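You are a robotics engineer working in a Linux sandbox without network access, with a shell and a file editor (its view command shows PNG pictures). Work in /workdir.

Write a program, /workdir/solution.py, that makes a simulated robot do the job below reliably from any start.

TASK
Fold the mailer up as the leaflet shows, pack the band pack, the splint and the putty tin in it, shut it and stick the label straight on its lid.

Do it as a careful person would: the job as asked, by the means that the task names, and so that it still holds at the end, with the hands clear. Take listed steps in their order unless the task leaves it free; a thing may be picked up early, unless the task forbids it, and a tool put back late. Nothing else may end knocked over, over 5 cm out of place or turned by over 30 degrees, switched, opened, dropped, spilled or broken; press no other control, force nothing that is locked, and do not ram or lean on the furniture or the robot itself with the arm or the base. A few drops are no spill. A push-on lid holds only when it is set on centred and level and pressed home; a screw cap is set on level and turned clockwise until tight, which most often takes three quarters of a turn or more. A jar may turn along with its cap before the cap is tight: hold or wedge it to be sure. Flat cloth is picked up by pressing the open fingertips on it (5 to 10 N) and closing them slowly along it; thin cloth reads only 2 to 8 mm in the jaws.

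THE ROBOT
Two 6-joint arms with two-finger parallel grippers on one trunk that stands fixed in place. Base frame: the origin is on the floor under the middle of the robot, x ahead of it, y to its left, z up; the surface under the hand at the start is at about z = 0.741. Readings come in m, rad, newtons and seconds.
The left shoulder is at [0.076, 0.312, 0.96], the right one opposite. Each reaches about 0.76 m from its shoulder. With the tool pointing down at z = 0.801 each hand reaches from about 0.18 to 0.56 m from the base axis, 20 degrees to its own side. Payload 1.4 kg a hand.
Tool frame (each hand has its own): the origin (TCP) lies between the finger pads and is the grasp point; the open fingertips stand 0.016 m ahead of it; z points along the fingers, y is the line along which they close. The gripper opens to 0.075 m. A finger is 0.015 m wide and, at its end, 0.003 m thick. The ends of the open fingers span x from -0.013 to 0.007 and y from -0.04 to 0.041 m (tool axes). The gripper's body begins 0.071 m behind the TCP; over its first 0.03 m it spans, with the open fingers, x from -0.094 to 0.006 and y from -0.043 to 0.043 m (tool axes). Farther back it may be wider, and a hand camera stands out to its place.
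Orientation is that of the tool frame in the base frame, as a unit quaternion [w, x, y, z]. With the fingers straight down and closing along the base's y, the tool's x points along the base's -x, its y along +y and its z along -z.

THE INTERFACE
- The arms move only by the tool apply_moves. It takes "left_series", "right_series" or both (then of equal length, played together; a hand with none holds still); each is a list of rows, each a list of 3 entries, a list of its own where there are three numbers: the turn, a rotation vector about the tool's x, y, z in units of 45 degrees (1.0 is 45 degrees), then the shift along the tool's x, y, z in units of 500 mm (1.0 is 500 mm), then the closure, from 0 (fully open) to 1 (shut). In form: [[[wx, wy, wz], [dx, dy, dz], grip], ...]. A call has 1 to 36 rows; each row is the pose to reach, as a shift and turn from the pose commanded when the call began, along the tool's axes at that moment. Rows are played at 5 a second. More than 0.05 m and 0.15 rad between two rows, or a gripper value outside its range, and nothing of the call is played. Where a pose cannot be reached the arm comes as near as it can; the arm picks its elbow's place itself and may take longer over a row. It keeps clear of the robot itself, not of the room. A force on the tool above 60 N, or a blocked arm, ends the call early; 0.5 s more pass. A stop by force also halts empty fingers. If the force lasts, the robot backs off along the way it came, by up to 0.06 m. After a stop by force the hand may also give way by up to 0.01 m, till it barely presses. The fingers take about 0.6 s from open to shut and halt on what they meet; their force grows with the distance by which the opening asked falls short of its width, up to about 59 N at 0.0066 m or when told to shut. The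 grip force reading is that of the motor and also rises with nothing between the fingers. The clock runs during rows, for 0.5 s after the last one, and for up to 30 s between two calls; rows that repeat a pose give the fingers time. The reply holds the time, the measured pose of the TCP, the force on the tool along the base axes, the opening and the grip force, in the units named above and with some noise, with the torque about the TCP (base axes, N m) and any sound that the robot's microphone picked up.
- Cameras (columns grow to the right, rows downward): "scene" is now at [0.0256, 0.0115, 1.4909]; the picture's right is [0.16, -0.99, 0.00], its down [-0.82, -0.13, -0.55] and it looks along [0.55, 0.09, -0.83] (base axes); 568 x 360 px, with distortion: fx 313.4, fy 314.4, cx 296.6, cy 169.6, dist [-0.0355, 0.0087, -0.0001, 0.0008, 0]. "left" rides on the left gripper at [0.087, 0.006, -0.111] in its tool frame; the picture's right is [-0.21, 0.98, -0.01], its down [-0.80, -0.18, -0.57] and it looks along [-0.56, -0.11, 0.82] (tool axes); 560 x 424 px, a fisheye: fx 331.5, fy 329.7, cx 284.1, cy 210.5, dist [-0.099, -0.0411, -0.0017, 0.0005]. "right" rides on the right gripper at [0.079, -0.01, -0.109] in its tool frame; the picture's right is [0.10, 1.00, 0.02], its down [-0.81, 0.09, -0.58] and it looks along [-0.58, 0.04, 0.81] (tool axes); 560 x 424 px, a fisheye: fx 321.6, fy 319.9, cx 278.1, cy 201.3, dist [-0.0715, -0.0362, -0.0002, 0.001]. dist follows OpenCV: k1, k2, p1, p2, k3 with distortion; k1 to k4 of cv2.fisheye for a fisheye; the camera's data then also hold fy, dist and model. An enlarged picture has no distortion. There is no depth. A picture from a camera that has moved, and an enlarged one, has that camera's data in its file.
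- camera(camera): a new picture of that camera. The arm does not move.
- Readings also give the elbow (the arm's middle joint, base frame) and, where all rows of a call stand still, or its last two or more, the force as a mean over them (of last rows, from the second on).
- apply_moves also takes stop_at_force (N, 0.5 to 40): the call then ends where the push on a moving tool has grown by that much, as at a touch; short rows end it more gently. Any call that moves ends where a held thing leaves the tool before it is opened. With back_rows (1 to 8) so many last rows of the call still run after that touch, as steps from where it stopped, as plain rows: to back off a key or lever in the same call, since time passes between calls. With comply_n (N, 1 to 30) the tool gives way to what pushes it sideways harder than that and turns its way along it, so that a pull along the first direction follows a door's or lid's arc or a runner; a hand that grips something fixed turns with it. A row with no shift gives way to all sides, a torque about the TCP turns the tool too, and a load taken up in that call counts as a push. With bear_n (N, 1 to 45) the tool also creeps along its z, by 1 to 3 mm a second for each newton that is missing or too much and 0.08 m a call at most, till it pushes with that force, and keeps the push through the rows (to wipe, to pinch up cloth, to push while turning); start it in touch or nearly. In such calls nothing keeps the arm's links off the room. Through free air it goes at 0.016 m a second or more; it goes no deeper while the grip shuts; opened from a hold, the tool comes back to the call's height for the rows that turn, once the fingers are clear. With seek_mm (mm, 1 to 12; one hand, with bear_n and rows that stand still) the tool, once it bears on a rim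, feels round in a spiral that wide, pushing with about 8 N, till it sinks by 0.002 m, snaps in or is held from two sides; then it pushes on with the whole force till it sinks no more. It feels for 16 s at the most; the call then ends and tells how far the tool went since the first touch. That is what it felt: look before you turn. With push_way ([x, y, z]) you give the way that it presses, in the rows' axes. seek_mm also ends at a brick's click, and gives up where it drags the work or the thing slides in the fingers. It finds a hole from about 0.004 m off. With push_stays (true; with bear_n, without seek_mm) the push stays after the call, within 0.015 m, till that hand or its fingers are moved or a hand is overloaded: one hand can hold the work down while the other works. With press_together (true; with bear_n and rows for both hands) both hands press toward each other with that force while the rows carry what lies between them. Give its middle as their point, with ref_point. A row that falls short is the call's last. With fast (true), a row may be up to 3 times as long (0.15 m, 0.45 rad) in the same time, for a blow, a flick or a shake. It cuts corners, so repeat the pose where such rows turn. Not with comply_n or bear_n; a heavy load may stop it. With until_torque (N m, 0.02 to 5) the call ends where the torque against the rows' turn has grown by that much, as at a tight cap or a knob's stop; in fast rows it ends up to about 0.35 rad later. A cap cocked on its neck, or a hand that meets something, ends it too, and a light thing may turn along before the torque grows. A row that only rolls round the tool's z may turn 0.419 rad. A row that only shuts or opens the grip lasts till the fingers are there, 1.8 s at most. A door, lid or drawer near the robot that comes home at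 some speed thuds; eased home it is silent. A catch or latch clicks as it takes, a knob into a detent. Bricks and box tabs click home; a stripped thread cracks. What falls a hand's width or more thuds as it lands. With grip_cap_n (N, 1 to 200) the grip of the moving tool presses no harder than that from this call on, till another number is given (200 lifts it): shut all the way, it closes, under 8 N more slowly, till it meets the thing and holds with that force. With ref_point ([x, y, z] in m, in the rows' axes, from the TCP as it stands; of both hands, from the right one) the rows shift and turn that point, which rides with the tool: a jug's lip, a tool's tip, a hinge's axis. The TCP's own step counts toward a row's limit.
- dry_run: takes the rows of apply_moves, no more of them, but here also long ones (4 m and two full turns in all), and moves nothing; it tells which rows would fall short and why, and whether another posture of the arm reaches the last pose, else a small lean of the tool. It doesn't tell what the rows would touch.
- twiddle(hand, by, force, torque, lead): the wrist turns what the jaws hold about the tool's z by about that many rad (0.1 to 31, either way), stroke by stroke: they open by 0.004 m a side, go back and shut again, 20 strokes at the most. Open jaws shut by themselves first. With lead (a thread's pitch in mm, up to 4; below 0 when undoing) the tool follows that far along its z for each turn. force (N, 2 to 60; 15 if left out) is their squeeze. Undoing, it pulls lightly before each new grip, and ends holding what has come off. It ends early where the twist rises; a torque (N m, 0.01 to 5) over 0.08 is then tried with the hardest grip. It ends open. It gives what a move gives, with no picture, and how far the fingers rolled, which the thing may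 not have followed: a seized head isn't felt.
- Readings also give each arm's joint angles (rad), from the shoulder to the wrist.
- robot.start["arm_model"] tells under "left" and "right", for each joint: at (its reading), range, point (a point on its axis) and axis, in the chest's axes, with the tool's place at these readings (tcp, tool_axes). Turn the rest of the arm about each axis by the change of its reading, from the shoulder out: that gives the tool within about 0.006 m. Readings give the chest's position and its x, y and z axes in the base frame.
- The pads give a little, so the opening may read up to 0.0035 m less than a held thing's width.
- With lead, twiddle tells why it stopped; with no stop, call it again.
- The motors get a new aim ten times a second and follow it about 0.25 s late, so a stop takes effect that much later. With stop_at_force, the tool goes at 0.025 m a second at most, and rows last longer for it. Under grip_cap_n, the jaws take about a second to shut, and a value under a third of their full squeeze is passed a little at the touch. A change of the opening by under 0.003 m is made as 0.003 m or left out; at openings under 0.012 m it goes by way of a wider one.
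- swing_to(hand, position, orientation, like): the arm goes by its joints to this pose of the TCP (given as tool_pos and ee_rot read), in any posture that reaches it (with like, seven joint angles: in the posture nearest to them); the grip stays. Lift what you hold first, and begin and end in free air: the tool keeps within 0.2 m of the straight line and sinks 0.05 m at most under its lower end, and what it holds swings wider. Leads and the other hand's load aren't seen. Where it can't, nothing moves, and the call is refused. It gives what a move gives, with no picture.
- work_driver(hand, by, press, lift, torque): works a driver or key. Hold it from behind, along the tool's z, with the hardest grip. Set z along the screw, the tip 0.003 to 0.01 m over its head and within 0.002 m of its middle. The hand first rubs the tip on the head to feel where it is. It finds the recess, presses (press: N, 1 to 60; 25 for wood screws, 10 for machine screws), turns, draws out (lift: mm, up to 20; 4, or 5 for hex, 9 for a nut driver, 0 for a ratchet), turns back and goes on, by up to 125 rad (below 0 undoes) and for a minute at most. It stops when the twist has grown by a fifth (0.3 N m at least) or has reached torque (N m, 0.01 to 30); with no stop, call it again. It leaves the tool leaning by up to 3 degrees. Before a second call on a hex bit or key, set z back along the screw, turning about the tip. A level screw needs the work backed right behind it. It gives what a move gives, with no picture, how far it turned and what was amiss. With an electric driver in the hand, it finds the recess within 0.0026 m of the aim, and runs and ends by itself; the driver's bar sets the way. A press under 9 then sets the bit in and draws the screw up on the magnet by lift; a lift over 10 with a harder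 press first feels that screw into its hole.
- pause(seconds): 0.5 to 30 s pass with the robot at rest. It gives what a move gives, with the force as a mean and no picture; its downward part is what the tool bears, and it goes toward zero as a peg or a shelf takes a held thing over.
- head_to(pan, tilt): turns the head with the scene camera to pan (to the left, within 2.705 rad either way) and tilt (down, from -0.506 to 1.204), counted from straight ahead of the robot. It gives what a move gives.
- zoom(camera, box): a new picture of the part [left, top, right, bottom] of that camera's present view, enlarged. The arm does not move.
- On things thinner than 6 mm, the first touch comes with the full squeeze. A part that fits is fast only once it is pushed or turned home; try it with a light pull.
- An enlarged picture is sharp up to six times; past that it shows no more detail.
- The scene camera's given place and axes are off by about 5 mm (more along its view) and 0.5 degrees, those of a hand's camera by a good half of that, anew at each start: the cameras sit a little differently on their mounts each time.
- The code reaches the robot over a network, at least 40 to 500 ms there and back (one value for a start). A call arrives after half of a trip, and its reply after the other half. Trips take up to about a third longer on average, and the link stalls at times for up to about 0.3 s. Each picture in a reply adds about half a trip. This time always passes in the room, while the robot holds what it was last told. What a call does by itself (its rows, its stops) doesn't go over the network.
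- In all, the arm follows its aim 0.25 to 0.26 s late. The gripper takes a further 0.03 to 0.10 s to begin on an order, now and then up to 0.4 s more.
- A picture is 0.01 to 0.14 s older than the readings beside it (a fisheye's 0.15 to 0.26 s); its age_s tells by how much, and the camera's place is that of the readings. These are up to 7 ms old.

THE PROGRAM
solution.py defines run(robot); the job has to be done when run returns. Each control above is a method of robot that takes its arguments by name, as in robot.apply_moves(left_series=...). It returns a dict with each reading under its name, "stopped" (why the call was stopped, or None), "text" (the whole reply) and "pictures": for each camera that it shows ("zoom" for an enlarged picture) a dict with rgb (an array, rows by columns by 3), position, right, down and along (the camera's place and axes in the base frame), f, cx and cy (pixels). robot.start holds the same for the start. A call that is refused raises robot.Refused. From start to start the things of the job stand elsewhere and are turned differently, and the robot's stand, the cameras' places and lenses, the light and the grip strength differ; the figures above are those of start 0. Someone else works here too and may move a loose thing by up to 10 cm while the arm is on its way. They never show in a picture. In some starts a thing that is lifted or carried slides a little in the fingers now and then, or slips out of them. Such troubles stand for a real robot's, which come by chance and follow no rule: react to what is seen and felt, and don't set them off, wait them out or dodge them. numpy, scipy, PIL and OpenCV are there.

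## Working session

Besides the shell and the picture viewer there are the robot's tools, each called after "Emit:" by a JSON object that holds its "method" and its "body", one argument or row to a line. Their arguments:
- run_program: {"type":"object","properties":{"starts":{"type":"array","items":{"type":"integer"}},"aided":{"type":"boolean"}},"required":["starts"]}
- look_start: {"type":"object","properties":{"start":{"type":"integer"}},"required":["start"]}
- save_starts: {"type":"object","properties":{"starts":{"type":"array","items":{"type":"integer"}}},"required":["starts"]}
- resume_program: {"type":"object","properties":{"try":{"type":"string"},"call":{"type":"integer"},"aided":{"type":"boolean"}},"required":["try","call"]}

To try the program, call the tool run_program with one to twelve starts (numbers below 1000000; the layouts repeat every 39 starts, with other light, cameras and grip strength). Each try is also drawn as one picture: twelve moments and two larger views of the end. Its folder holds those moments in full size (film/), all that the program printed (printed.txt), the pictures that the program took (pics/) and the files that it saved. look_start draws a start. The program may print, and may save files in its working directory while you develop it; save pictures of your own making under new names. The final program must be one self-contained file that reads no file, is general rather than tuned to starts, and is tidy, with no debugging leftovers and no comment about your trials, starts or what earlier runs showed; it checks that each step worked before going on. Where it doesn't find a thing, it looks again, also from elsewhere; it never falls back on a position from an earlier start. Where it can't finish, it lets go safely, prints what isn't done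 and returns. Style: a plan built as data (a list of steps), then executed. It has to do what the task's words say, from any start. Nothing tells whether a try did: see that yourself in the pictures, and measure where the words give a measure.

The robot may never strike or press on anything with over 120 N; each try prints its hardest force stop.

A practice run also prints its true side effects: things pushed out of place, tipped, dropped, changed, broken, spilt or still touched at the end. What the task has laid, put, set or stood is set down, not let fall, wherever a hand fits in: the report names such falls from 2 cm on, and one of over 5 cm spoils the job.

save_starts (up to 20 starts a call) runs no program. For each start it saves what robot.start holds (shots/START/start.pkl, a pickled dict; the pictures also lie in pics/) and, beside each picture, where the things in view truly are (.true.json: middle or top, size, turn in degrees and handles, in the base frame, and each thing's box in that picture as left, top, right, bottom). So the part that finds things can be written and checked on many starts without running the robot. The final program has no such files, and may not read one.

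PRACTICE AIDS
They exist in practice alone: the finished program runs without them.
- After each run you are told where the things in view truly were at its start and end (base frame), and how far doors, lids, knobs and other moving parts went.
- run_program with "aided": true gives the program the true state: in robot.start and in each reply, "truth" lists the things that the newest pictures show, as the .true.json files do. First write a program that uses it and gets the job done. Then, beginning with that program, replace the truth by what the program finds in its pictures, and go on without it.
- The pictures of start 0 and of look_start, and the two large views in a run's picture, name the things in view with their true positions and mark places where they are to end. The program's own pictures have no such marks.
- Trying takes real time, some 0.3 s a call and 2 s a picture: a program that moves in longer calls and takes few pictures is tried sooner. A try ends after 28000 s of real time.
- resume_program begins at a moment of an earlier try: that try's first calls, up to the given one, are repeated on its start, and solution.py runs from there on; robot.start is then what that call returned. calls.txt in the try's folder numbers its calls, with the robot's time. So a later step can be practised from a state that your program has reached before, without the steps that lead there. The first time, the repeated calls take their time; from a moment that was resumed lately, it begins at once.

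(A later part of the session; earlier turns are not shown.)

```bash
cd /workdir && for r in runs/16[69]_*; do awk -v r=${r##*start} '/^STEP/{if(p&&s)print r,s,f; p=($0~/lift the front/); s="";f=""} /SEEN/{if(!s){pl=$3" "$4" "$6" e"$7" "$8; for(i=1;i<=NF;i++)if($i~/^F=/)pl=pl" "$i} else for(i=1;i<=NF;i++)if($i~/^F=/)f="-> "$i} p&&/MOVED mailer/{m=$4" "$5" "$7} p&&/10\/10/{sub(/.*10\/10 /,"");sub(/ o[0-9]+ r tip/," r");sub(/z\[[-0-9 ]+\] F\[[-0-9 ]+\] o0/,"");sub(/l tip\[[-0-9 ]+\]/,"");s=pl" "$0" "m;m=""}' $r/log.txt; done | sed -E 's/[LR]fe=-?[0-9]+//g; s/eerr/e/' | tr -s ' ' | cut -c1-140
```

```text
313 [393 39 -89 e[3 -5] F=8 lag[4 12 10]: z[-0 4 -8] F[-1 -6 3] r[22 28 -5] F=114 [7 2 -3 -> F=70
316 [340 83 -80 e[-3 -8] F=9 lag[26 41 4]: z[-1 -0 -9] F[0 -7 6] r[119 25 -2] F=43 [28 9 -12 -> F=24
316 [340 83 -80 e[-3 -8] F=9 lag[2 3 -2]: z[-0 3 -9] F[-0 -5 7] r[42 15 -4] F=137 -> F=82
327 [362 9 -86 e[2 -3] F=10 lag[-0 49 -10]: z[0 2 -9] F[0 -5 -0] r[21 24 0] F=58 -> F=41
327 [362 9 -86 e[2 -3] F=10 lag[0 1 -2]: z[-0 4 -8] F[-2 -6 9] r[22 21 -1] F=137 -> F=82
328 [391 -85 -90 e[2 1] F=10 lag[1 -1 -2]: z[0 4 -8] F[-3 -4 5] r[23 23 -1] F=135 -> F=80
329 [396 38 -91 e[0 3] F=9 lag[-1 1 1]: z[0 4 -8] F[-2 -6 4] r[21 18 -5] F=135 -> F=80
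331 [352 11 -106 e[-1 -6] F=9 lag[4 -0 -0]: z[-0 3 -9] F[0 -3 4] r[24 27 -3] F=132 [5 -1 -2 -> F=78
334 [416 93 -87 e[-8 3] F=9 lag[1 -2 -1]: z[0 5 -8] F[-2 -4 4] r[24 24 -5] F=134 [5 1 -3 -> F=79
336 [392 41 -90 e[-1 -3] F=8 lag[1 3 2]: z[-0 4 -8] F[-2 -5 5] r[24 23 -0] F=135 -> F=80
338 [403 10 -90 e[-1 -1] F=9 lag[3 3 2]: z[-0 4 -8] F[-2 -6 5] r[22 21 -2] F=135 -> F=80
341 [399 -35 -110 e[1 1] F=10 lag[3 3 1]: z[-0 4 -8] F[-1 -3 4] r[20 25 -2] F=133 -> F=80
342 [389 38 -90 e[5 0] F=10 lag[1 2 2]: z[-0 4 -8] F[-0 -4 4] r[23 23 -3] F=134 -> F=79
323 [402 -62 -108 e[-5 -5] F=9 lag[11 24 27]: z[-0 5 -7] F[-1 -5 0] r[23 30 -3] F=53 [12 -3 -6 -> F=28
323 [402 -62 -108 e[-5 -5] F=9 lag[8 26 28]: z[-0 5 -7] F[-1 -4 0] r[26 28 -3] F=56 [9 -4 -4 -> F=49
323 [333 49 -110 e[-4 -5] F=49 lag[1 3 -1]: z[1 4 -8] F[1 -6 9] r[25 22 -2] F=139 -> F=83
331 [356 10 -106 e[-1 -6] F=9 lag[2 -0 -0]: z[0 3 -9] F[-1 -3 4] r[23 26 -3] F=134 [4 0 -2 -> F=79
340 [380 37 -96 e[5 5] F=10 lag[1 3 2]: z[-0 4 -8] F[-0 -4 8] r[24 21 -2] F=136 -> F=80
344 [391 98 -87 e[-3 2] F=10 lag[3 4 1]: z[-0 4 -8] F[2 -3 2] r[23 20 -3] F=135 -> F=81
345 [396 43 -89 e[-5 1] F=8 lag[0 1 1]: z[0 4 -8] F[1 -5 5] r[22 20 -4] F=136 -> F=79
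346 [401 39 -90 e[-1 1] F=11 lag[1 0 -1]: z[-0 4 -8] F[1 -2 5] r[22 19 -3] F=135 -> F=79
349 [350 23 -90 e[2 0] F=10 lag[0 1 1]: z[0 3 -9] F[0 -5 6] r[20 24 -1] F=135 -> F=79
351 [417 41 -92 e[3 -8] F=11 lag[-1 -1 0]: z[0 4 -8] F[1 -3 5] r[24 20 -3] F=135 -> F=79
356 [335 61 -84 e[1 -1] F=10 lag[1 -2 -2]: z[0 1 -9] F[-2 -5 6] r[43 17 -2] F=136 -> F=80
358 [380 41 -93 e[-6 -6] F=8 lag[4 -2 -1]: z[-0 3 -9] F[0 -2 5] r[23 32 -3] F=124 [11 2 -5 -> F=73
369 [378 99 -101 e[-0 -1] F=9 lag[2 -2 -0]: z[-0 5 -8] F[-1 -3 4] r[27 22 -4] F=132 [5 0 -2 -> F=78
374 [382 133 -86 e[-1 4] F=10 lag[0 2 2]: z[0 3 -9] F[-0 -4 4] r[43 19 -5] F=135 -> F=79
```

```bash
cd /workdir && python3 - <<'E'
import sys; sys.path.insert(0,'tools')
from ed import *
if 'action(trial)' not in open('src/work.py').read():
  sub('work.py','action(trial, 0)','action(trial)')
  sub('plan.py','bring_to(bench, attempt, step.stand, step.rehearsal or step.action)','bring_to(bench, attempt, step.stand, partial(step.rehearsal or step.action, attempt=attempt))')
  sub('fold.py','''    stroke = bench.plan(hand, *(side_rolling(hand, bench.angles, lean) + way_in + way_out for lean in (50, 39, 28)))
''','''    leans = (50, 39, 28)[:1 + attempt]
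    stroke = bench.plan(hand, *(side_rolling(hand, bench.angles, lean) + way_in + way_out for lean in leans))
''','''    return "front" if bench.angles["front"] > 45 else max(BACK_EARS, key=bench.angles.get)
''','''    upright = bench.angles["front"] > (45 if bench.angles["back"] > 20 else 62)
    return "front" if upright else max(BACK_EARS, key=bench.angles.get)
''')
E
grep -n "^def .*(bench, [a-z_]*" src/*.py | grep -E "prise_ear|raise_|crease_wall|lift_back|fold_|flatten|lock_side|have_in|bend_[wt]|shut_lid|press_lid" | sed 's/.*def //' | tr '\n' ' '; cat f.sh; sh b.sh; sh f.sh 18 3; sh fs.sh 18 3 | cut -c1-400
```

```text
prise_ear(bench, attempt): raise_ear(bench, attempt): crease_wall(bench, attempt, wall, spots): raise_front(bench, attempt, over): lift_back(bench, attempt): raise_back(bench, attempt): fold_ear(bench, attempt, ear): raise_side(bench, attempt, hand): lock_side(bench, attempt, hand): have_in_view(bench, attempt, name): bend_wings(bench, attempt): flatten_wing(bench, attempt, hand): bend_tuck(bench, attempt): fold_tuck(bench, attempt): fold_wing(bench, attempt, hand): shut_lid(bench, attempt): press_lid(bench, attempt): # kinematic stand-in on some layouts, two at a time; logs in tmp/f<start>/log.txt
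cd /workdir; cp solution.py tmp/solution_f.py; export S=solution_f; echo "$@" | tr ' ' '\n' | OMP_NUM_THREADS=1 OPENBLAS_NUM_THREADS=1 xargs -P2 -I{} sh -c 'D=/workdir/tmp/f{} timeout 500 python3 tools/fake.py {} > tmp/f{}.out 2>&1'
18: s0 d8 c4 [1190s 102 lift-lid(0):10 lock-rightside:17 bend-lid'swings:2  stick the label on: the label's glue does not let go @stick_label>peel_label>twist_free.|Done.|
3: s0 d2 c5 [1109s 92  stick the label on: the label's glue does not let go @stick_label>peel_label>twist_free.|Done.|
```

Emit:
{"method": "run_program", "body": {
  "starts": [408,395,403,410,413,426,428,358,344,346,369,391],
  "aided": true
}}

```text
start 408: the program ran to its end; ended at 1755 s after 683 calls; force stops 0; side effects: none; picture: runs/175_start408/film.png
truly, at the start (base frame, m): mailer middle [0.304, 0.117, 0.749], turned -98.0 degrees; band pack middle [0.343, 0.451, 0.756], turned 103.0 degrees; mailer inside top [0.308, 0.117, 0.75], turned -98.0 degrees; splint middle [0.233, -0.177, 0.757], turned 96.0 degrees; putty tin middle [0.257, 0.417, 0.756], turned -161.0 degrees; label middle [0.442, -0.198, 0.822], turned -61.0 degrees; mailer right outer wall middle [0.285, -0.016, 0.749], turned to 0.0 degrees (shut 90.0, open 0.0); mailer right wall top middle [0.28, -0.051, 0.749], turned to 0.0 degrees (shut 90.0, open 0.0); mailer right front ear middle [0.195, 0.004, 0.749], turned to -0.0 degrees (shut 90.0, open 0.0); mailer left front ear middle [0.232, 0.256, 0.749], turned to -0.0 degrees (shut 90.0, open 0.0); mailer left wall top middle [0.329, 0.285, 0.749], turned to 0.0 degrees (shut 90.0, open 0.0); mailer right inner wall middle [0.275, -0.085, 0.749], turned to 0.0 degrees (shut 90.0, open 0.0); mailer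 left outer wall middle [0.324, 0.251, 0.749], turned to 0.0 degrees (shut 90.0, open 0.0); mailer left inner wall middle [0.334, 0.319, 0.749], turned to 0.0 degrees (shut 90.0, open 0.0); mailer right back ear middle [0.377, -0.022, 0.749], turned to 0.0 degrees (shut 90.0, open 0.0); mailer front wall middle [0.212, 0.131, 0.749], turned to 0.0 degrees (shut 90.0, open 0.0)
truly, at the end (base frame, m): mailer middle [0.413, 0.077, 0.749], turned -87.0 degrees; putty tin middle [0.424, 0.081, 0.759], turned 128.0 degrees; label middle [0.41, 0.063, 0.811], turned -84.0 degrees; mailer left wall top middle [0.408, 0.177, 0.812], turned to 81.9 degrees (shut 90.0, open 0.0); mailer left front ear middle [0.373, 0.175, 0.779], turned to 89.5 degrees (shut 90.0, open 0.0); mailer left outer wall middle [0.408, 0.18, 0.78], turned to 89.6 degrees (shut 90.0, open 0.0); mailer left inner wall middle [0.408, 0.173, 0.782], turned to 97.3 degrees (shut 90.0, open 0.0); mailer left lid wing middle [0.408, 0.168, 0.786], turned to 90.3 degrees (shut 90.0, open 0.0); mailer lid middle [0.414, 0.077, 0.809], turned to 91.1 degrees (shut 90.0, open 0.0); mailer front wall middle [0.352, 0.073, 0.78], turned to 89.2 degrees (shut 90.0, open 0.0); mailer tuck flap middle [0.355, 0.073, 0.779], turned to 88.5 degrees (shut 90.0, open 0.0); mailer leaflet middle [0.698, 0.455, 0.88], turned -98.0 degrees
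truly, parts that move: mailer right outer wall turns from 90 (shut) to 0 (open) degrees: 0 at the start, -2.4 to 90.7 on the way, 89.6 at the end; mailer right wall top turns from 90 (shut) to 0 (open) degrees: 0 at the start, 0 to 82 on the way, 82 at the end; mailer right front ear turns from 90 (shut) to 0 (open) degrees: -0 at the start, -23.1 to 148.8 on the way, 89.5 at the end; mailer left front ear turns from 90 (shut) to 0 (open) degrees: -0 at the start, -23.1 to 148 on the way, 89.5 at the end; mailer left wall top turns from 90 (shut) to 0 (open) degrees: 0 at the start, -0.1 to 82 on the way, 81.9 at the end; mailer right inner wall turns from 90 (shut) to 0 (open) degrees: 0 at the start, 0 to 108.9 on the way, 97.3 at the end; mailer left outer wall turns from 90 (shut) to 0 (open) degrees: 0 at the start, 0 to 91.2 on the way, 89.6 at the end; mailer left inner wall turns from 90 (shut) to 0 (open) degrees: 0 at the start, 0 to 109.9 on the way, 97.3 at the end

start 395: the program ran to its end; ended at 1844 s after 723 calls; force stops 0; side effects: none; picture: runs/175_start395/film.png
truly, at the start (base frame, m): mailer middle [0.335, 0.062, 0.746], turned -84.0 degrees; band pack middle [0.52, 0.307, 0.754], turned 88.0 degrees; mailer inside top [0.339, 0.062, 0.748], turned -84.0 degrees; splint middle [0.279, 0.351, 0.754], turned -38.0 degrees; putty tin middle [0.341, -0.392, 0.754], turned -83.0 degrees; label middle [0.514, -0.235, 0.82], turned -58.0 degrees; mailer left outer wall middle [0.321, 0.196, 0.746], turned to 0.0 degrees (shut 90.0, open 0.0); mailer right wall top middle [0.351, -0.107, 0.746], turned to 0.0 degrees (shut 90.0, open 0.0); mailer left wall top middle [0.318, 0.231, 0.746], turned to 0.0 degrees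 (shut 90.0, open 0.0); mailer right outer wall middle [0.348, -0.073, 0.746], turned to 0.0 degrees (shut 90.0, open 0.0); mailer right inner wall middle [0.355, -0.142, 0.746], turned to 0.0 degrees (shut 90.0, open 0.0); mailer right front ear middle [0.256, -0.074, 0.746], turned to -0.0 degrees (shut 90.0, open 0.0); mailer left inner wall middle [0.315, 0.265, 0.746], turned to 0.0 degrees (shut 90.0, open 0.0); mailer left back ear middle [0.413, 0.197, 0.746], turned to 0.0 degrees (shut 90.0, open 0.0); mailer left front ear middle [0.231, 0.179, 0.746], turned to -0.0 degrees (shut 90.0, open 0.0); mailer right back ear middle [0.438, -0.056, 0.746], turned to 0.0 degrees (shut 90.0, open 0.0)
truly, at the end (base frame, m): mailer middle [0.41, 0.036, 0.746], turned -91.0 degrees; splint middle [0.415, 0.096, 0.757], turned -1.0 degrees; label middle [0.407, 0.023, 0.809], turned -90.0 degrees; mailer left wall top middle [0.412, 0.136, 0.81], turned to 82.9 degrees (shut 90.0, open 0.0); mailer left front ear middle [0.378, 0.137, 0.777], turned to 89.5 degrees (shut 90.0, open 0.0); mailer left outer wall middle [0.413, 0.139, 0.778], turned to 89.6 degrees (shut 90.0, open 0.0); mailer left inner wall middle [0.412, 0.132, 0.779], turned to 96.4 degrees (shut 90.0, open 0.0); mailer left lid wing middle [0.413, 0.128, 0.783], turned to 89.1 degrees (shut 90.0, open 0.0); label feeder middle [0.545, -0.215, 0.782], turned -58.0 degrees
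truly, parts that move: mailer left outer wall turns from 90 (shut) to 0 (open) degrees: 0 at the start, -0.1 to 91.1 on the way, 89.6 at the end; mailer right wall top turns from 90 (shut) to 0 (open) degrees: 0 at the start, 0 to 83 on the way, 82.9 at the end; mailer left wall top turns from 90 (shut) to 0 (open) degrees: 0 at the start, 0 to 82.9 on the way, 82.9 at the end; mailer right outer wall turns from 90 (shut) to 0 (open) degrees: 0 at the start, -2.1 to 90.6 on the way, 89.6 at the end; mailer right inner wall turns from 90 (shut) to 0 (open) degrees: 0 at the start, 0 to 109.8 on the way, 96.4 at the end; mailer right front ear turns from 90 (shut) to 0 (open) degrees: -0 at the start, -25.9 to 145.3 on the way, 89.5 at the end; mailer left inner wall turns from 90 (shut) to 0 (open) degrees: 0 at the start, 0 to 110 on the way, 96.4 at the end; mailer left back ear turns from 90 (shut) to 0 (open) degrees: 0 at the start, -23.6 to 142.2 on the way, 89.6 at the end

start 403: the program ran to its end; ended at 1573 s after 678 calls; force stops 0; side effects: none; picture: runs/175_start403/film.png
truly, at the start (base frame, m): mailer middle [0.454, 0.065, 0.744], turned 35.0 degrees; band pack middle [0.607, -0.306, 0.752], turned 35.0 degrees; mailer inside top [0.452, 0.068, 0.746], turned 35.0 degrees; splint middle [0.228, 0.353, 0.752], turned -179.0 degrees; putty tin middle [0.53, 0.379, 0.752], turned -123.0 degrees; label middle [0.515, -0.19, 0.818], turned -63.0 degrees; mailer left inner wall middle [0.288, -0.053, 0.744], turned to 0.0 degrees (shut 90.0, open 0.0); mailer left wall top middle [0.316, -0.033, 0.744], turned to 0.0 degrees (shut 90.0, open 0.0); mailer lid middle [0.348, 0.216, 0.744], turned to -0.0 degrees (shut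 90.0, open 0.0); mailer left outer wall middle [0.344, -0.013, 0.744], turned to 0.0 degrees (shut 90.0, open 0.0); mailer left front ear middle [0.403, -0.083, 0.744], turned to -0.0 degrees (shut 90.0, open 0.0); mailer right lid wing middle [0.442, 0.283, 0.744], turned to 0.0 degrees (shut 90.0, open 0.0); mailer tuck flap middle [0.298, 0.287, 0.744], turned to -0.0 degrees (shut 90.0, open 0.0); mailer back wall middle [0.401, 0.141, 0.744], turned to -0.0 degrees (shut 90.0, open 0.0); mailer right back ear middle [0.506, 0.213, 0.744], turned to 0.0 degrees (shut 90.0, open 0.0); mailer left back ear middle [0.297, 0.066, 0.744], turned to 0.0 degrees (shut 90.0, open 0.0)
truly, at the end (base frame, m): mailer middle [0.409, 0.056, 0.744], turned -90.0 degrees; putty tin middle [0.421, 0.055, 0.755], turned -119.0 degrees; label middle [0.407, 0.039, 0.807], turned -89.0 degrees; mailer left wall top middle [0.41, 0.156, 0.808], turned to 80.1 degrees (shut 90.0, open 0.0); mailer left front ear middle [0.375, 0.156, 0.775], turned to 89.5 degrees (shut 90.0, open 0.0); mailer left outer wall middle [0.41, 0.159, 0.776], turned to 89.6 degrees (shut 90.0, open 0.0); mailer left inner wall middle [0.41, 0.152, 0.777], turned to 99.1 degrees (shut 90.0, open 0.0); mailer left lid wing middle [0.41, 0.148, 0.781], turned to 89.1 degrees (shut 90.0, open 0.0); label feeder middle [0.548, -0.174, 0.78], turned -63.0 degrees; mailer leaflet middle [0.7, 0.484, 0.875], turned -83.0 degrees
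truly, parts that move: mailer left inner wall turns from 90 (shut) to 0 (open) degrees: 0 at the start, 0 to 111.4 on the way, 99.1 at the end; mailer left wall top turns from 90 (shut) to 0 (open) degrees: 0 at the start, 0 to 80.9 on the way, 80.1 at the end; mailer lid turns from 90 (shut) to 0 (open) degrees: -0 at the start, -1.3 to 91.2 on the way, 91.2 at the end; mailer left outer wall turns from 90 (shut) to 0 (open) degrees: 0 at the start, 0 to 91.6 on the way, 89.6 at the end; mailer left front ear turns from 90 (shut) to 0 (open) degrees: -0 at the start, -30.7 to 144.8 on the way, 89.5 at the end; mailer right lid wing turns from 90 (shut) to 0 (open) degrees: 0 at the start, -1 to 149.6 on the way, 89.1 at the end; mailer tuck flap turns from 90 (shut) to 0 (open) degrees: -0 at the start, -1.8 to 121 on the way, 88.3 at the end; mailer back wall turns from 90 (shut) to 0 (open) degrees: -0 at the start, -1.7 to 148.5 on the way, 91 at the end

start 410: the program ran to its end; ended at 1475 s after 633 calls; force stops 0; side effects: none; picture: runs/175_start410/film.png
truly, at the start (base frame, m): mailer middle [0.309, 0.08, 0.744], turned -92.0 degrees; band pack middle [0.373, -0.409, 0.751], turned -5.0 degrees; mailer inside top [0.313, 0.08, 0.745], turned -92.0 degrees; splint middle [0.449, 0.275, 0.751], turned -2.0 degrees; putty tin middle [0.534, 0.352, 0.752], turned 76.0 degrees; label middle [0.484, -0.267, 0.817], turned -96.0 degrees; mailer left outer wall middle [0.314, 0.215, 0.744], turned to 0.0 degrees (shut 90.0, open 0.0); mailer front wall middle [0.216, 0.084, 0.744], turned to 0.0 degrees (shut 90.0, open 0.0); mailer back wall middle [0.402, 0.076, 0.744], turned to -0.0 degrees (shut 90.0, open 0.0); mailer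 left front ear middle [0.222, 0.211, 0.744], turned to -0.0 degrees (shut 90.0, open 0.0); mailer left wall top middle [0.315, 0.25, 0.744], turned to 0.0 degrees (shut 90.0, open 0.0); mailer left back ear middle [0.405, 0.204, 0.744], turned to 0.0 degrees (shut 90.0, open 0.0); mailer right inner wall middle [0.301, -0.124, 0.744], turned to 0.0 degrees (shut 90.0, open 0.0); mailer right wall top middle [0.302, -0.09, 0.744], turned to 0.0 degrees (shut 90.0, open 0.0); mailer right outer wall middle [0.303, -0.055, 0.744], turned to 0.0 degrees (shut 90.0, open 0.0); mailer right front ear middle [0.212, -0.044, 0.744], turned to -0.0 degrees (shut 90.0, open 0.0)
truly, at the end (base frame, m): mailer middle [0.392, 0.055, 0.744], turned -93.0 degrees; putty tin middle [0.401, 0.05, 0.755], turned 74.0 degrees; label middle [0.389, 0.043, 0.806], turned -92.0 degrees; mailer left wall top middle [0.397, 0.155, 0.807], turned to 79.8 degrees (shut 90.0, open 0.0); mailer left front ear middle [0.363, 0.157, 0.774], turned to 89.5 degrees (shut 90.0, open 0.0); label feeder middle [0.521, -0.271, 0.78], turned -96.0 degrees; mailer left outer wall middle [0.397, 0.159, 0.775], turned to 89.6 degrees (shut 90.0, open 0.0); mailer left inner wall middle [0.397, 0.152, 0.777], turned to 99.5 degrees (shut 90.0, open 0.0); mailer left lid wing middle [0.397, 0.148, 0.781], turned to 89.1 degrees (shut 90.0, open 0.0)
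truly, parts that move: mailer left outer wall turns from 90 (shut) to 0 (open) degrees: 0 at the start, -2.4 to 90.7 on the way, 89.6 at the end; mailer front wall turns from 90 (shut) to 0 (open) degrees: 0 at the start, 0 to 149.7 on the way, 89.2 at the end; mailer back wall turns from 90 (shut) to 0 (open) degrees: -0 at the start, -1.3 to 149.9 on the way, 91.1 at the end; mailer left front ear turns from 90 (shut) to 0 (open) degrees: -0 at the start, -33.6 to 146.5 on the way, 89.5 at the end; mailer left wall top turns from 90 (shut) to 0 (open) degrees: 0 at the start, -0.1 to 79.8 on the way, 79.8 at the end; mailer left back ear turns from 90 (shut) to 0 (open) degrees: 0 at the start, -35.3 to 138.2 on the way, 89.6 at the end; mailer right inner wall turns from 90 (shut) to 0 (open) degrees: 0 at the start, 0 to 109 on the way, 98.2 at the end; mailer right wall top turns from 90 (shut) to 0 (open) degrees: 0 at the start, 0 to 99.2 on the way, 81.1 at the end

start 413: the program ran to its end; ended at 1681 s after 696 calls; force stops 0; side effects: kit band broken; picture: runs/175_start413/film.png
truly, at the start (base frame, m): mailer middle [0.266, 0.171, 0.749], turned -92.0 degrees; band pack middle [0.32, -0.213, 0.757], turned 90.0 degrees; mailer inside top [0.27, 0.171, 0.751], turned -92.0 degrees; splint middle [0.439, 0.473, 0.757], turned 89.0 degrees; putty tin middle [0.329, 0.489, 0.758], turned 52.0 degrees; label middle [0.568, -0.09, 0.823], turned -99.0 degrees; mailer left inner wall middle [0.272, 0.375, 0.749], turned to 0.0 degrees (shut 90.0, open 0.0); mailer left wall top middle [0.271, 0.341, 0.749], turned to 0.0 degrees (shut 90.0, open 0.0); mailer left front ear middle [0.178, 0.301, 0.749], turned to -0.0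 degrees (shut 90.0, open 0.0); mailer left outer wall middle [0.27, 0.306, 0.749], turned to 0.0 degrees (shut 90.0, open 0.0); mailer right inner wall middle [0.26, -0.033, 0.749], turned to 0.0 degrees (shut 90.0, open 0.0); mailer left back ear middle [0.362, 0.296, 0.749], turned to 0.0 degrees (shut 90.0, open 0.0); mailer right wall top middle [0.261, 0.002, 0.749], turned to 0.0 degrees (shut 90.0, open 0.0); label feeder middle [0.605, -0.096, 0.785], turned -99.0 degrees; mailer front wall middle [0.174, 0.174, 0.749], turned to 0.0 degrees (shut 90.0, open 0.0)
truly, at the end (base frame, m): mailer middle [0.44, 0.07, 0.749], turned -91.0 degrees; putty tin middle [0.445, 0.07, 0.761], turned 99.0 degrees; label middle [0.438, 0.057, 0.812], turned -90.0 degrees; mailer left wall top middle [0.441, 0.17, 0.813], turned to 81.2 degrees (shut 90.0, open 0.0); mailer left front ear middle [0.407, 0.17, 0.78], turned to 89.5 degrees (shut 90.0, open 0.0); mailer left outer wall middle [0.441, 0.173, 0.781], turned to 89.6 degrees (shut 90.0, open 0.0); mailer left inner wall middle [0.441, 0.166, 0.782], turned to 98.0 degrees (shut 90.0, open 0.0); mailer left lid wing middle [0.442, 0.162, 0.787], turned to 89.1 degrees (shut 90.0, open 0.0); mailer leaflet middle [0.624, 0.56, 0.881], turned -75.0 degrees; mailer front wall middle [0.378, 0.071, 0.781], turned to 89.3 degrees (shut 90.0, open 0.0); mailer tuck flap middle [0.381, 0.071, 0.78], turned to 88.5 degrees (shut 90.0, open 0.0); mailer lid middle [0.44, 0.07, 0.81], turned to 91.1 degrees (shut 90.0, open 0.0)
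truly, parts that move: mailer left inner wall turns from 90 (shut) to 0 (open) degrees: 0 at the start, 0 to 103.4 on the way, 98 at the end; mailer left wall top turns from 90 (shut) to 0 (open) degrees: 0 at the start, 0 to 81.2 on the way, 81.2 at the end; mailer left front ear turns from 90 (shut) to 0 (open) degrees: -0 at the start, -28.3 to 145.8 on the way, 89.5 at the end; mailer left outer wall turns from 90 (shut) to 0 (open) degrees: 0 at the start, 0 to 90.9 on the way, 89.6 at the end; mailer right inner wall turns from 90 (shut) to 0 (open) degrees: 0 at the start, -1.2 to 109.7 on the way, 98.1 at the end; mailer left back ear turns from 90 (shut) to 0 (open) degrees: 0 at the start, -24.5 to 141 on the way, 89.6 at the end; mailer right wall top turns from 90 (shut) to 0 (open) degrees: 0 at the start, -0.1 to 81.2 on the way, 81.2 at the end; mailer front wall turns from 90 (shut) to 0 (open) degrees: 0 at the start, 0 to 148.5 on the way, 89.3 at the end

start 426: the program ran to its end; ended at 1654 s after 620 calls; force stops 0; side effects: none; picture: runs/175_start426/film.png
truly, at the start (base frame, m): mailer middle [0.251, 0.193, 0.741], turned -87.0 degrees; band pack middle [0.294, 0.49, 0.749], turned -100.0 degrees; mailer inside top [0.255, 0.193, 0.743], turned -87.0 degrees; splint middle [0.447, 0.411, 0.748], turned -45.0 degrees; putty tin middle [0.335, -0.196, 0.749], turned -45.0 degrees; label middle [0.511, -0.182, 0.815], turned -110.0 degrees; mailer left wall top middle [0.241, 0.363, 0.741], turned to 0.0 degrees (shut 90.0, open 0.0); mailer left outer wall middle [0.243, 0.328, 0.741], turned to 0.0 degrees (shut 90.0, open 0.0); mailer left inner wall middle [0.239, 0.397, 0.741], turned to 0.0 degrees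 (shut 90.0, open 0.0); mailer left back ear middle [0.335, 0.326, 0.741], turned to 0.0 degrees (shut 90.0, open 0.0); mailer right inner wall middle [0.263, -0.011, 0.741], turned to 0.0 degrees (shut 90.0, open 0.0); mailer right wall top middle [0.261, 0.024, 0.741], turned to 0.0 degrees (shut 90.0, open 0.0); mailer right outer wall middle [0.259, 0.058, 0.741], turned to 0.0 degrees (shut 90.0, open 0.0); mailer left front ear middle [0.152, 0.315, 0.741], turned to -0.0 degrees (shut 90.0, open 0.0); mailer right back ear middle [0.35, 0.072, 0.741], turned to 0.0 degrees (shut 90.0, open 0.0); mailer right front ear middle [0.167, 0.061, 0.741], turned to -0.0 degrees (shut 90.0, open 0.0)
truly, at the end (base frame, m): mailer middle [0.393, 0.044, 0.741], turned -94.0 degrees; splint middle [0.4, 0.104, 0.751], turned -4.0 degrees; putty tin middle [0.406, 0.054, 0.752], turned -76.0 degrees; label middle [0.392, 0.029, 0.804], turned -94.0 degrees; mailer left wall top middle [0.4, 0.144, 0.805], turned to 80.3 degrees (shut 90.0, open 0.0); mailer left front ear middle [0.366, 0.146, 0.772], turned to 89.5 degrees (shut 90.0, open 0.0); mailer left outer wall middle [0.401, 0.147, 0.773], turned to 89.6 degrees (shut 90.0, open 0.0); mailer left inner wall middle [0.4, 0.14, 0.775], turned to 98.9 degrees (shut 90.0, open 0.0); mailer left lid wing middle [0.4, 0.136, 0.779], turned to 89.1 degrees (shut 90.0, open 0.0); label feeder middle [0.546, -0.195, 0.777], turned -110.0 degrees; mailer leaflet middle [0.685, 0.497, 0.873], turned -83.0 degrees; mailer right wall top middle [0.385, -0.056, 0.805], turned to 80.3 degrees (shut 90.0, open 0.0)
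truly, parts that move: mailer left wall top turns from 90 (shut) to 0 (open) degrees: 0 at the start, 0 to 80.3 on the way, 80.3 at the end; mailer left outer wall turns from 90 (shut) to 0 (open) degrees: 0 at the start, 0 to 90.6 on the way, 89.6 at the end; mailer left inner wall turns from 90 (shut) to 0 (open) degrees: 0 at the start, 0 to 110.5 on the way, 98.9 at the end; mailer left back ear turns from 90 (shut) to 0 (open) degrees: 0 at the start, -44.2 to 141.7 on the way, 89.6 at the end; mailer right inner wall turns from 90 (shut) to 0 (open) degrees: 0 at the start, 0 to 108 on the way, 99 at the end; mailer right wall top turns from 90 (shut) to 0 (open) degrees: 0 at the start, 0 to 80.3 on the way, 80.3 at the end; mailer right outer wall turns from 90 (shut) to 0 (open) degrees: 0 at the start, -2.5 to 90.5 on the way, 89.6 at the end; mailer left front ear turns from 90 (shut) to 0 (open) degrees: -0 at the start, -56.3 to 146.9 on the way, 89.5 at the end

start 428: the program ran to its end; ended at 1859 s after 651 calls; force stops 0; side effects: none; picture: runs/175_start428/film.png
truly, at the start (base frame, m): mailer middle [0.43, 0.056, 0.749], turned -93.0 degrees; band pack middle [0.501, 0.329, 0.757], turned -116.0 degrees; mailer inside top [0.434, 0.055, 0.751], turned -93.0 degrees; splint middle [0.403, 0.406, 0.757], turned 78.0 degrees; putty tin middle [0.348, -0.229, 0.757], turned 0.0 degrees; label middle [0.521, -0.179, 0.823], turned -122.0 degrees; mailer right front ear middle [0.332, -0.067, 0.749], turned to 0.0 degrees (shut 90.0, open 0.0); mailer left front ear middle [0.345, 0.187, 0.749], turned to -0.0 degrees (shut 90.0, open 0.0); mailer left wall top middle [0.439, 0.225, 0.749], turned to 0.0 degrees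 (shut 90.0, open 0.0); mailer left inner wall middle [0.441, 0.259, 0.749], turned to 0.0 degrees (shut 90.0, open 0.0); mailer left outer wall middle [0.437, 0.19, 0.749], turned to 0.0 degrees (shut 90.0, open 0.0); mailer right wall top middle [0.422, -0.114, 0.749], turned to 0.0 degrees (shut 90.0, open 0.0); mailer right outer wall middle [0.424, -0.079, 0.749], turned to 0.0 degrees (shut 90.0, open 0.0); mailer right inner wall middle [0.42, -0.148, 0.749], turned to 0.0 degrees (shut 90.0, open 0.0); mailer front wall middle [0.338, 0.06, 0.749], turned to 0.0 degrees (shut 90.0, open 0.0); mailer left back ear middle [0.528, 0.178, 0.749], turned to 0.0 degrees (shut 90.0, open 0.0)
truly, at the end (base frame, m): mailer middle [0.505, 0.211, 0.749], turned -65.0 degrees; band pack middle [0.548, 0.16, 0.76], turned -147.0 degrees; mailer inside top [0.508, 0.212, 0.751], turned -65.0 degrees; splint middle [0.485, 0.279, 0.76], turned 22.0 degrees; putty tin middle [0.52, 0.224, 0.76], turned 30.0 degrees; label middle [0.521, -0.179, 0.823], turned -122.0 degrees; mailer left lid wing middle [0.489, 0.322, 0.869], turned to 48.5 degrees (shut 90.0, open 0.0); mailer left wall top middle [0.462, 0.302, 0.813], turned to 82.7 degrees (shut 90.0, open 0.0); mailer left outer wall middle [0.461, 0.305, 0.781], turned to 89.6 degrees (shut 90.0, open 0.0); mailer left inner wall middle [0.464, 0.298, 0.782], turned to 96.6 degrees (shut 90.0, open 0.0); mailer tuck flap middle [0.517, 0.216, 0.942], turned to 54.3 degrees (shut 90.0, open 0.0); mailer lid middle [0.55, 0.232, 0.871], turned to 10.4 degrees (shut 90.0, open 0.0); mailer front wall middle [0.449, 0.185, 0.78], turned to 89.4 degrees (shut 90.0, open 0.0); mailer back wall middle [0.56, 0.237, 0.781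], turned to 90.3 degrees (shut 90.0, open 0.0); label feeder middle [0.553, -0.198, 0.785], turned -122.0 degrees; mailer leaflet middle [0.687, 0.425, 0.88], turned -86.0 degrees
truly, parts that move: mailer right front ear turns from 90 (shut) to 0 (open) degrees: 0 at the start, -24.6 to 148.2 on the way, 89.5 at the end; mailer left front ear turns from 90 (shut) to 0 (open) degrees: -0 at the start, -24.6 to 146.1 on the way, 89.5 at the end; mailer left wall top turns from 90 (shut) to 0 (open) degrees: 0 at the start, 0 to 82.7 on the way, 82.7 at the end; mailer left inner wall turns from 90 (shut) to 0 (open) degrees: 0 at the start, -0.1 to 109.9 on the way, 96.6 at the end; mailer left outer wall turns from 90 (shut) to 0 (open) degrees: 0 at the start, 0 to 91 on the way, 89.6 at the end; mailer right wall top turns from 90 (shut) to 0 (open) degrees: 0 at the start, -0.1 to 82.7 on the way, 82.7 at the end; mailer right outer wall turns from 90 (shut) to 0 (open) degrees: 0 at the start, -2.2 to 90.8 on the way, 89.6 at the end; mailer right inner wall turns from 90 (shut) to 0 (open) degrees: 0 at the start, 0 to 110.7 on the way, 96.6 at the end

start 358: the program ran to its end; ended at 950 s after 407 calls; force stops 0; side effects: none; picture: runs/175_start358/film.png
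truly, at the start (base frame, m): mailer middle [0.344, 0.067, 0.75], turned -96.0 degrees; band pack middle [0.333, -0.313, 0.758], turned -95.0 degrees; mailer inside top [0.348, 0.067, 0.751], turned -96.0 degrees; splint middle [0.498, 0.356, 0.758], turned 85.0 degrees; putty tin middle [0.566, 0.27, 0.758], turned -132.0 degrees; label middle [0.451, -0.279, 0.823], turned -86.0 degrees; mailer right inner wall middle [0.324, -0.136, 0.75], turned to 0.0 degrees (shut 90.0, open 0.0); mailer right wall top middle [0.327, -0.102, 0.75], turned to 0.0 degrees (shut 90.0, open 0.0); mailer right outer wall middle [0.331, -0.067, 0.75], turned to 0.0 degrees (shut 90.0, open 0.0); mailer right front ear middle [0.24, -0.05, 0.75], turned to -0.0 degrees (shut 90.0, open 0.0); mailer right back ear middle [0.423, -0.069, 0.75], turned to 0.0 degrees (shut 90.0, open 0.0); label feeder middle [0.488, -0.277, 0.786], turned -86.0 degrees; mailer front wall middle [0.252, 0.077, 0.75], turned to 0.0 degrees (shut 90.0, open 0.0); mailer right lid wing middle [0.517, -0.067, 0.75], turned to 0.0 degrees (shut 90.0, open 0.0); mailer back wall middle [0.437, 0.058, 0.75], turned to -0.0 degrees (shut 90.0, open 0.0); mailer left inner wall middle [0.365, 0.27, 0.75], turned to 0.0 degrees (shut 90.0, open 0.0)
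truly, at the end (base frame, m): mailer middle [0.306, 0.019, 0.75], turned -67.0 degrees; band pack middle [0.333, -0.313, 0.758], turned -95.0 degrees; mailer inside top [0.31, 0.021, 0.751], turned -67.0 degrees; splint middle [0.498, 0.356, 0.758], turned 85.0 degrees; putty tin middle [0.566, 0.27, 0.758], turned -132.0 degrees; label middle [0.451, -0.279, 0.823], turned -86.0 degrees; mailer left lid wing middle [0.358, 0.165, 0.866], turned to 22.6 degrees (shut 90.0, open 0.0); label feeder middle [0.488, -0.277, 0.786], turned -86.0 degrees; mailer left inner wall middle [0.227, 0.207, 0.762], turned to -0.1 degrees (shut 90.0, open 0.0); mailer left wall top middle [0.24, 0.175, 0.758], turned to -0.1 degrees (shut 90.0, open 0.0); mailer right inner wall middle [0.385, -0.168, 0.756], turned to 1.9 degrees (shut 90.0, open 0.0); mailer left back ear middle [0.306, 0.133, 0.787], turned to 80.8 degrees (shut 90.0, open 0.0); mailer left outer wall middle [0.253, 0.143, 0.754], turned to 6.8 degrees (shut 90.0, open 0.0); mailer right wall top middle [0.372, -0.137, 0.751], turned to 7.2 degrees (shut 90.0, open 0.0); mailer right front ear middle [0.313, -0.089, 0.781], turned to 83.9 degrees (shut 90.0, open 0.0); mailer left front ear middle [0.233, 0.1, 0.781], turned to 83.3 degrees (shut 90.0, open 0.0)
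truly, parts that move: mailer right inner wall turns from 90 (shut) to 0 (open) degrees: 0 at the start, 0 to 15.4 on the way, 1.9 at the end; mailer right wall top turns from 90 (shut) to 0 (open) degrees: 0 at the start, 0 to 23.7 on the way, 7.2 at the end; mailer right outer wall turns from 90 (shut) to 0 (open) degrees: 0 at the start, -2.5 to 10.3 on the way, 0.3 at the end; mailer right front ear turns from 90 (shut) to 0 (open) degrees: -0 at the start, -35.1 to 149.3 on the way, 83.9 at the end; mailer right back ear turns from 90 (shut) to 0 (open) degrees: 0 at the start, -13.2 to 147.5 on the way, 83.7 at the end; mailer front wall turns from 90 (shut) to 0 (open) degrees: 0 at the start, 0 to 148.6 on the way, 87.8 at the end; mailer right lid wing turns from 90 (shut) to 0 (open) degrees: 0 at the start, 0 to 0.4 on the way, 0.4 at the end; mailer back wall turns from 90 (shut) to 0 (open) degrees: -0 at the start, -0.3 to 142.9 on the way, 73.2 at the end

start 344: the program ran to its end; ended at 1528 s after 693 calls; force stops 0; side effects: none; picture: runs/175_start344/film.png
truly, at the start (base frame, m): mailer middle [0.413, 0.141, 0.744], turned -103.0 degrees; band pack middle [0.432, -0.172, 0.752], turned -104.0 degrees; mailer inside top [0.417, 0.14, 0.746], turned -103.0 degrees; splint middle [0.351, 0.389, 0.752], turned 132.0 degrees; putty tin middle [0.448, 0.522, 0.751], turned -77.0 degrees; label middle [0.632, -0.123, 0.818], turned -67.0 degrees; mailer right front ear middle [0.294, 0.038, 0.744], turned to -0.0 degrees (shut 90.0, open 0.0); mailer right inner wall middle [0.366, -0.058, 0.744], turned to 0.0 degrees (shut 90.0, open 0.0); mailer right wall top middle [0.374, -0.024, 0.744], turned to 0.0 degrees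 (shut 90.0, open 0.0); mailer right outer wall middle [0.382, 0.01, 0.744], turned to 0.0 degrees (shut 90.0, open 0.0); mailer left front ear middle [0.353, 0.286, 0.744], turned to -0.0 degrees (shut 90.0, open 0.0); mailer right back ear middle [0.473, -0.004, 0.744], turned to 0.0 degrees (shut 90.0, open 0.0); mailer front wall middle [0.323, 0.162, 0.744], turned to 0.0 degrees (shut 90.0, open 0.0); mailer left outer wall middle [0.444, 0.272, 0.744], turned to 0.0 degrees (shut 90.0, open 0.0); mailer left wall top middle [0.452, 0.306, 0.744], turned to 0.0 degrees (shut 90.0, open 0.0); mailer left inner wall middle [0.46, 0.34, 0.744], turned to 0.0 degrees (shut 90.0, open 0.0)
truly, at the end (base frame, m): mailer middle [0.419, 0.038, 0.744], turned -89.0 degrees; putty tin middle [0.43, 0.039, 0.754], turned -77.0 degrees; label middle [0.416, 0.025, 0.807], turned -88.0 degrees; mailer left wall top middle [0.418, 0.138, 0.808], turned to 78.8 degrees (shut 90.0, open 0.0); mailer left front ear middle [0.383, 0.137, 0.775], turned to 89.6 degrees (shut 90.0, open 0.0); mailer left outer wall middle [0.418, 0.141, 0.776], turned to 89.7 degrees (shut 90.0, open 0.0); mailer left inner wall middle [0.418, 0.134, 0.778], turned to 100.4 degrees (shut 90.0, open 0.0); mailer left lid wing middle [0.418, 0.13, 0.781], turned to 89.1 degrees (shut 90.0, open 0.0)
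truly, parts that move: mailer right front ear turns from 90 (shut) to 0 (open) degrees: -0 at the start, -52.8 to 146 on the way, 89.6 at the end; mailer right inner wall turns from 90 (shut) to 0 (open) degrees: 0 at the start, 0 to 107.5 on the way, 99.7 at the end; mailer right wall top turns from 90 (shut) to 0 (open) degrees: 0 at the start, 0 to 79.6 on the way, 79.5 at the end; mailer right outer wall turns from 90 (shut) to 0 (open) degrees: 0 at the start, -2 to 90.5 on the way, 89.7 at the end; mailer left front ear turns from 90 (shut) to 0 (open) degrees: -0 at the start, -52.8 to 146.1 on the way, 89.6 at the end; mailer right back ear turns from 90 (shut) to 0 (open) degrees: 0 at the start, -37.5 to 144.4 on the way, 89.6 at the end; mailer front wall turns from 90 (shut) to 0 (open) degrees: 0 at the start, 0 to 154.8 on the way, 89.3 at the end; mailer left outer wall turns from 90 (shut) to 0 (open) degrees: 0 at the start, -0.1 to 90.6 on the way, 89.7 at the end

start 346: the program ran to its end; ended at 1421 s after 616 calls; force stops 0; side effects: none; picture: runs/175_start346/film.png
truly, at the start (base frame, m): mailer middle [0.444, 0.024, 0.741], turned -97.0 degrees; band pack middle [0.633, 0.272, 0.748], turned -140.0 degrees; mailer inside top [0.448, 0.023, 0.742], turned -97.0 degrees; splint middle [0.423, 0.38, 0.748], turned -152.0 degrees; putty tin middle [0.465, -0.258, 0.749], turned 168.0 degrees; label middle [0.592, -0.275, 0.814], turned -65.0 degrees; mailer left front ear middle [0.368, 0.161, 0.741], turned to -0.0 degrees (shut 90.0, open 0.0); mailer front wall middle [0.351, 0.035, 0.741], turned to 0.0 degrees (shut 90.0, open 0.0); mailer left outer wall middle [0.46, 0.158, 0.741], turned to 0.0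 degrees (shut 90.0, open 0.0); mailer left wall top middle [0.464, 0.192, 0.741], turned to 0.0 degrees (shut 90.0, open 0.0); mailer left inner wall middle [0.468, 0.226, 0.741], turned to 0.0 degrees (shut 90.0, open 0.0); mailer right front ear middle [0.337, -0.092, 0.741], turned to -0.0 degrees (shut 90.0, open 0.0); mailer left back ear middle [0.55, 0.139, 0.741], turned to 0.0 degrees (shut 90.0, open 0.0); mailer back wall middle [0.536, 0.012, 0.741], turned to -0.0 degrees (shut 90.0, open 0.0); mailer right outer wall middle [0.427, -0.11, 0.741], turned to 0.0 degrees (shut 90.0, open 0.0); mailer right wall top middle [0.423, -0.145, 0.741], turned to 0.0 degrees (shut 90.0, open 0.0)
truly, at the end (base frame, m): mailer middle [0.408, 0.039, 0.741], turned -91.0 degrees; splint middle [0.418, 0.097, 0.751], turned 179.0 degrees; label middle [0.407, 0.022, 0.803], turned -90.0 degrees; mailer left wall top middle [0.41, 0.139, 0.804], turned to 79.7 degrees (shut 90.0, open 0.0); mailer left front ear middle [0.376, 0.139, 0.771], turned to 89.5 degrees (shut 90.0, open 0.0); mailer left outer wall middle [0.41, 0.142, 0.773], turned to 89.6 degrees (shut 90.0, open 0.0); mailer left inner wall middle [0.41, 0.135, 0.774], turned to 99.5 degrees (shut 90.0, open 0.0); mailer left lid wing middle [0.41, 0.131, 0.778], turned to 89.1 degrees (shut 90.0, open 0.0)
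truly, parts that move: mailer left front ear turns from 90 (shut) to 0 (open) degrees: -0 at the start, -37.8 to 147.4 on the way, 89.5 at the end; mailer front wall turns from 90 (shut) to 0 (open) degrees: 0 at the start, 0 to 150.6 on the way, 89.2 at the end; mailer left outer wall turns from 90 (shut) to 0 (open) degrees: 0 at the start, -0.1 to 90.9 on the way, 89.6 at the end; mailer left wall top turns from 90 (shut) to 0 (open) degrees: 0 at the start, 0 to 83.9 on the way, 79.7 at the end; mailer left inner wall turns from 90 (shut) to 0 (open) degrees: 0 at the start, 0 to 110.5 on the way, 99.5 at the end; mailer right front ear turns from 90 (shut) to 0 (open) degrees: -0 at the start, -37.8 to 145.6 on the way, 89.5 at the end; mailer left back ear turns from 90 (shut) to 0 (open) degrees: 0 at the start, -45.6 to 143.4 on the way, 89.6 at the end; mailer back wall turns from 90 (shut) to 0 (open) degrees: -0 at the start, -1.7 to 152.1 on the way, 91.2 at the end

start 369: the program ran to its end; ended at 1604 s after 646 calls; force stops 0; side effects: none; picture: runs/175_start369/film.png
truly, at the start (base frame, m): mailer middle [0.304, 0.117, 0.749], turned -98.0 degrees; band pack middle [0.343, 0.451, 0.756], turned 103.0 degrees; mailer inside top [0.308, 0.116, 0.75], turned -98.0 degrees; splint middle [0.233, -0.177, 0.757], turned 96.0 degrees; putty tin middle [0.257, 0.416, 0.756], turned -162.0 degrees; label middle [0.442, -0.198, 0.822], turned -61.0 degrees; mailer right outer wall middle [0.285, -0.017, 0.749], turned to 0.0 degrees (shut 90.0, open 0.0); mailer right wall top middle [0.28, -0.051, 0.749], turned to 0.0 degrees (shut 90.0, open 0.0); mailer left wall top middle [0.329, 0.285, 0.749], turned to 0.0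 degrees (shut 90.0, open 0.0); mailer left front ear middle [0.232, 0.256, 0.749], turned to -0.0 degrees (shut 90.0, open 0.0); mailer left outer wall middle [0.324, 0.251, 0.749], turned to 0.0 degrees (shut 90.0, open 0.0); mailer left inner wall middle [0.334, 0.319, 0.749], turned to 0.0 degrees (shut 90.0, open 0.0); mailer right front ear middle [0.195, 0.004, 0.749], turned to -0.0 degrees (shut 90.0, open 0.0); mailer right inner wall middle [0.275, -0.085, 0.749], turned to 0.0 degrees (shut 90.0, open 0.0); mailer right back ear middle [0.377, -0.022, 0.749], turned to 0.0 degrees (shut 90.0, open 0.0); mailer front wall middle [0.212, 0.13, 0.749], turned to 0.0 degrees (shut 90.0, open 0.0)
truly, at the end (base frame, m): mailer middle [0.411, 0.041, 0.749], turned -92.0 degrees; putty tin middle [0.423, 0.043, 0.759], turned 122.0 degrees; label middle [0.406, 0.024, 0.811], turned -90.0 degrees; mailer left wall top middle [0.415, 0.141, 0.812], turned to 82.9 degrees (shut 90.0, open 0.0); mailer left front ear middle [0.38, 0.142, 0.779], turned to 89.5 degrees (shut 90.0, open 0.0); label feeder middle [0.475, -0.18, 0.785], turned -61.0 degrees; mailer left outer wall middle [0.415, 0.145, 0.78], turned to 89.6 degrees (shut 90.0, open 0.0); mailer left inner wall middle [0.415, 0.137, 0.782], turned to 96.4 degrees (shut 90.0, open 0.0); mailer left lid wing middle [0.415, 0.133, 0.786], turned to 89.1 degrees (shut 90.0, open 0.0)
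truly, parts that move: mailer right outer wall turns from 90 (shut) to 0 (open) degrees: 0 at the start, -2 to 90.4 on the way, 89.6 at the end; mailer right wall top turns from 90 (shut) to 0 (open) degrees: 0 at the start, 0 to 82.9 on the way, 82.9 at the end; mailer left wall top turns from 90 (shut) to 0 (open) degrees: 0 at the start, 0 to 82.9 on the way, 82.9 at the end; mailer left front ear turns from 90 (shut) to 0 (open) degrees: -0 at the start, -14.2 to 149.2 on the way, 89.5 at the end; mailer left outer wall turns from 90 (shut) to 0 (open) degrees: 0 at the start, 0 to 91.8 on the way, 89.6 at the end; mailer left inner wall turns from 90 (shut) to 0 (open) degrees: 0 at the start, 0 to 110.2 on the way, 96.4 at the end; mailer right front ear turns from 90 (shut) to 0 (open) degrees: -0 at the start, -14.2 to 148.3 on the way, 89.5 at the end; mailer right inner wall turns from 90 (shut) to 0 (open) degrees: 0 at the start, 0 to 112.3 on the way, 96.4 at the end

start 391: the program ran to its end; ended at 1454 s after 600 calls; force stops 0; side effects: none; picture: runs/175_start391/film.png
truly, at the start (base frame, m): mailer middle [0.412, -0.062, 0.74], turned -66.0 degrees; band pack middle [0.319, -0.31, 0.748], turned -82.0 degrees; mailer inside top [0.415, -0.06, 0.741], turned -66.0 degrees; splint middle [0.418, 0.254, 0.748], turned 110.0 degrees; putty tin middle [0.541, 0.322, 0.748], turned 31.0 degrees; label middle [0.663, -0.359, 0.813], turned -105.0 degrees; mailer left wall top middle [0.342, 0.093, 0.74], turned to 0.0 degrees (shut 90.0, open 0.0); mailer left inner wall middle [0.328, 0.124, 0.74], turned to 0.0 degrees (shut 90.0, open 0.0); mailer left outer wall middle [0.356, 0.061, 0.74], turned to 0.0 degrees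 (shut 90.0, open 0.0); mailer left front ear middle [0.276, 0.017, 0.74], turned to -0.0 degrees (shut 90.0, open 0.0); mailer front wall middle [0.327, -0.1, 0.74], turned to 0.0 degrees (shut 90.0, open 0.0); mailer left back ear middle [0.443, 0.092, 0.74], turned to 0.0 degrees (shut 90.0, open 0.0); mailer right front ear middle [0.38, -0.216, 0.74], turned to -0.0 degrees (shut 90.0, open 0.0); mailer right outer wall middle [0.467, -0.185, 0.74], turned to 0.0 degrees (shut 90.0, open 0.0); mailer back wall middle [0.497, -0.024, 0.74], turned to -0.0 degrees (shut 90.0, open 0.0); mailer left lid wing middle [0.534, 0.119, 0.74], turned to 0.0 degrees (shut 90.0, open 0.0)
truly, at the end (base frame, m): mailer middle [0.403, 0.024, 0.74], turned -88.0 degrees; putty tin middle [0.415, 0.02, 0.751], turned 33.0 degrees; label middle [0.404, 0.009, 0.802], turned -86.0 degrees; mailer left wall top middle [0.399, 0.124, 0.803], turned to 80.4 degrees (shut 90.0, open 0.0); mailer left front ear middle [0.365, 0.123, 0.77], turned to 89.5 degrees (shut 90.0, open 0.0); mailer left outer wall middle [0.399, 0.128, 0.772], turned to 89.6 degrees (shut 90.0, open 0.0); mailer left inner wall middle [0.4, 0.121, 0.773], turned to 98.8 degrees (shut 90.0, open 0.0); mailer left lid wing middle [0.4, 0.117, 0.777], turned to 89.1 degrees (shut 90.0, open 0.0); mailer right wall top middle [0.408, -0.076, 0.803], turned to 80.1 degrees (shut 90.0, open 0.0)
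truly, parts that move: mailer left wall top turns from 90 (shut) to 0 (open) degrees: 0 at the start, 0 to 87.5 on the way, 80.4 at the end; mailer left inner wall turns from 90 (shut) to 0 (open) degrees: 0 at the start, 0 to 110.2 on the way, 98.8 at the end; mailer left outer wall turns from 90 (shut) to 0 (open) degrees: 0 at the start, 0 to 90.7 on the way, 89.6 at the end; mailer left front ear turns from 90 (shut) to 0 (open) degrees: -0 at the start, -37.7 to 147.2 on the way, 89.5 at the end; mailer front wall turns from 90 (shut) to 0 (open) degrees: 0 at the start, 0 to 150.7 on the way, 89.3 at the end; mailer left back ear turns from 90 (shut) to 0 (open) degrees: 0 at the start, -24.1 to 144.3 on the way, 89.6 at the end; mailer right front ear turns from 90 (shut) to 0 (open) degrees: -0 at the start, -37.7 to 149.8 on the way, 89.5 at the end; mailer right outer wall turns from 90 (shut) to 0 (open) degrees: 0 at the start, -2.1 to 90.6 on the way, 89.6 at the end
```

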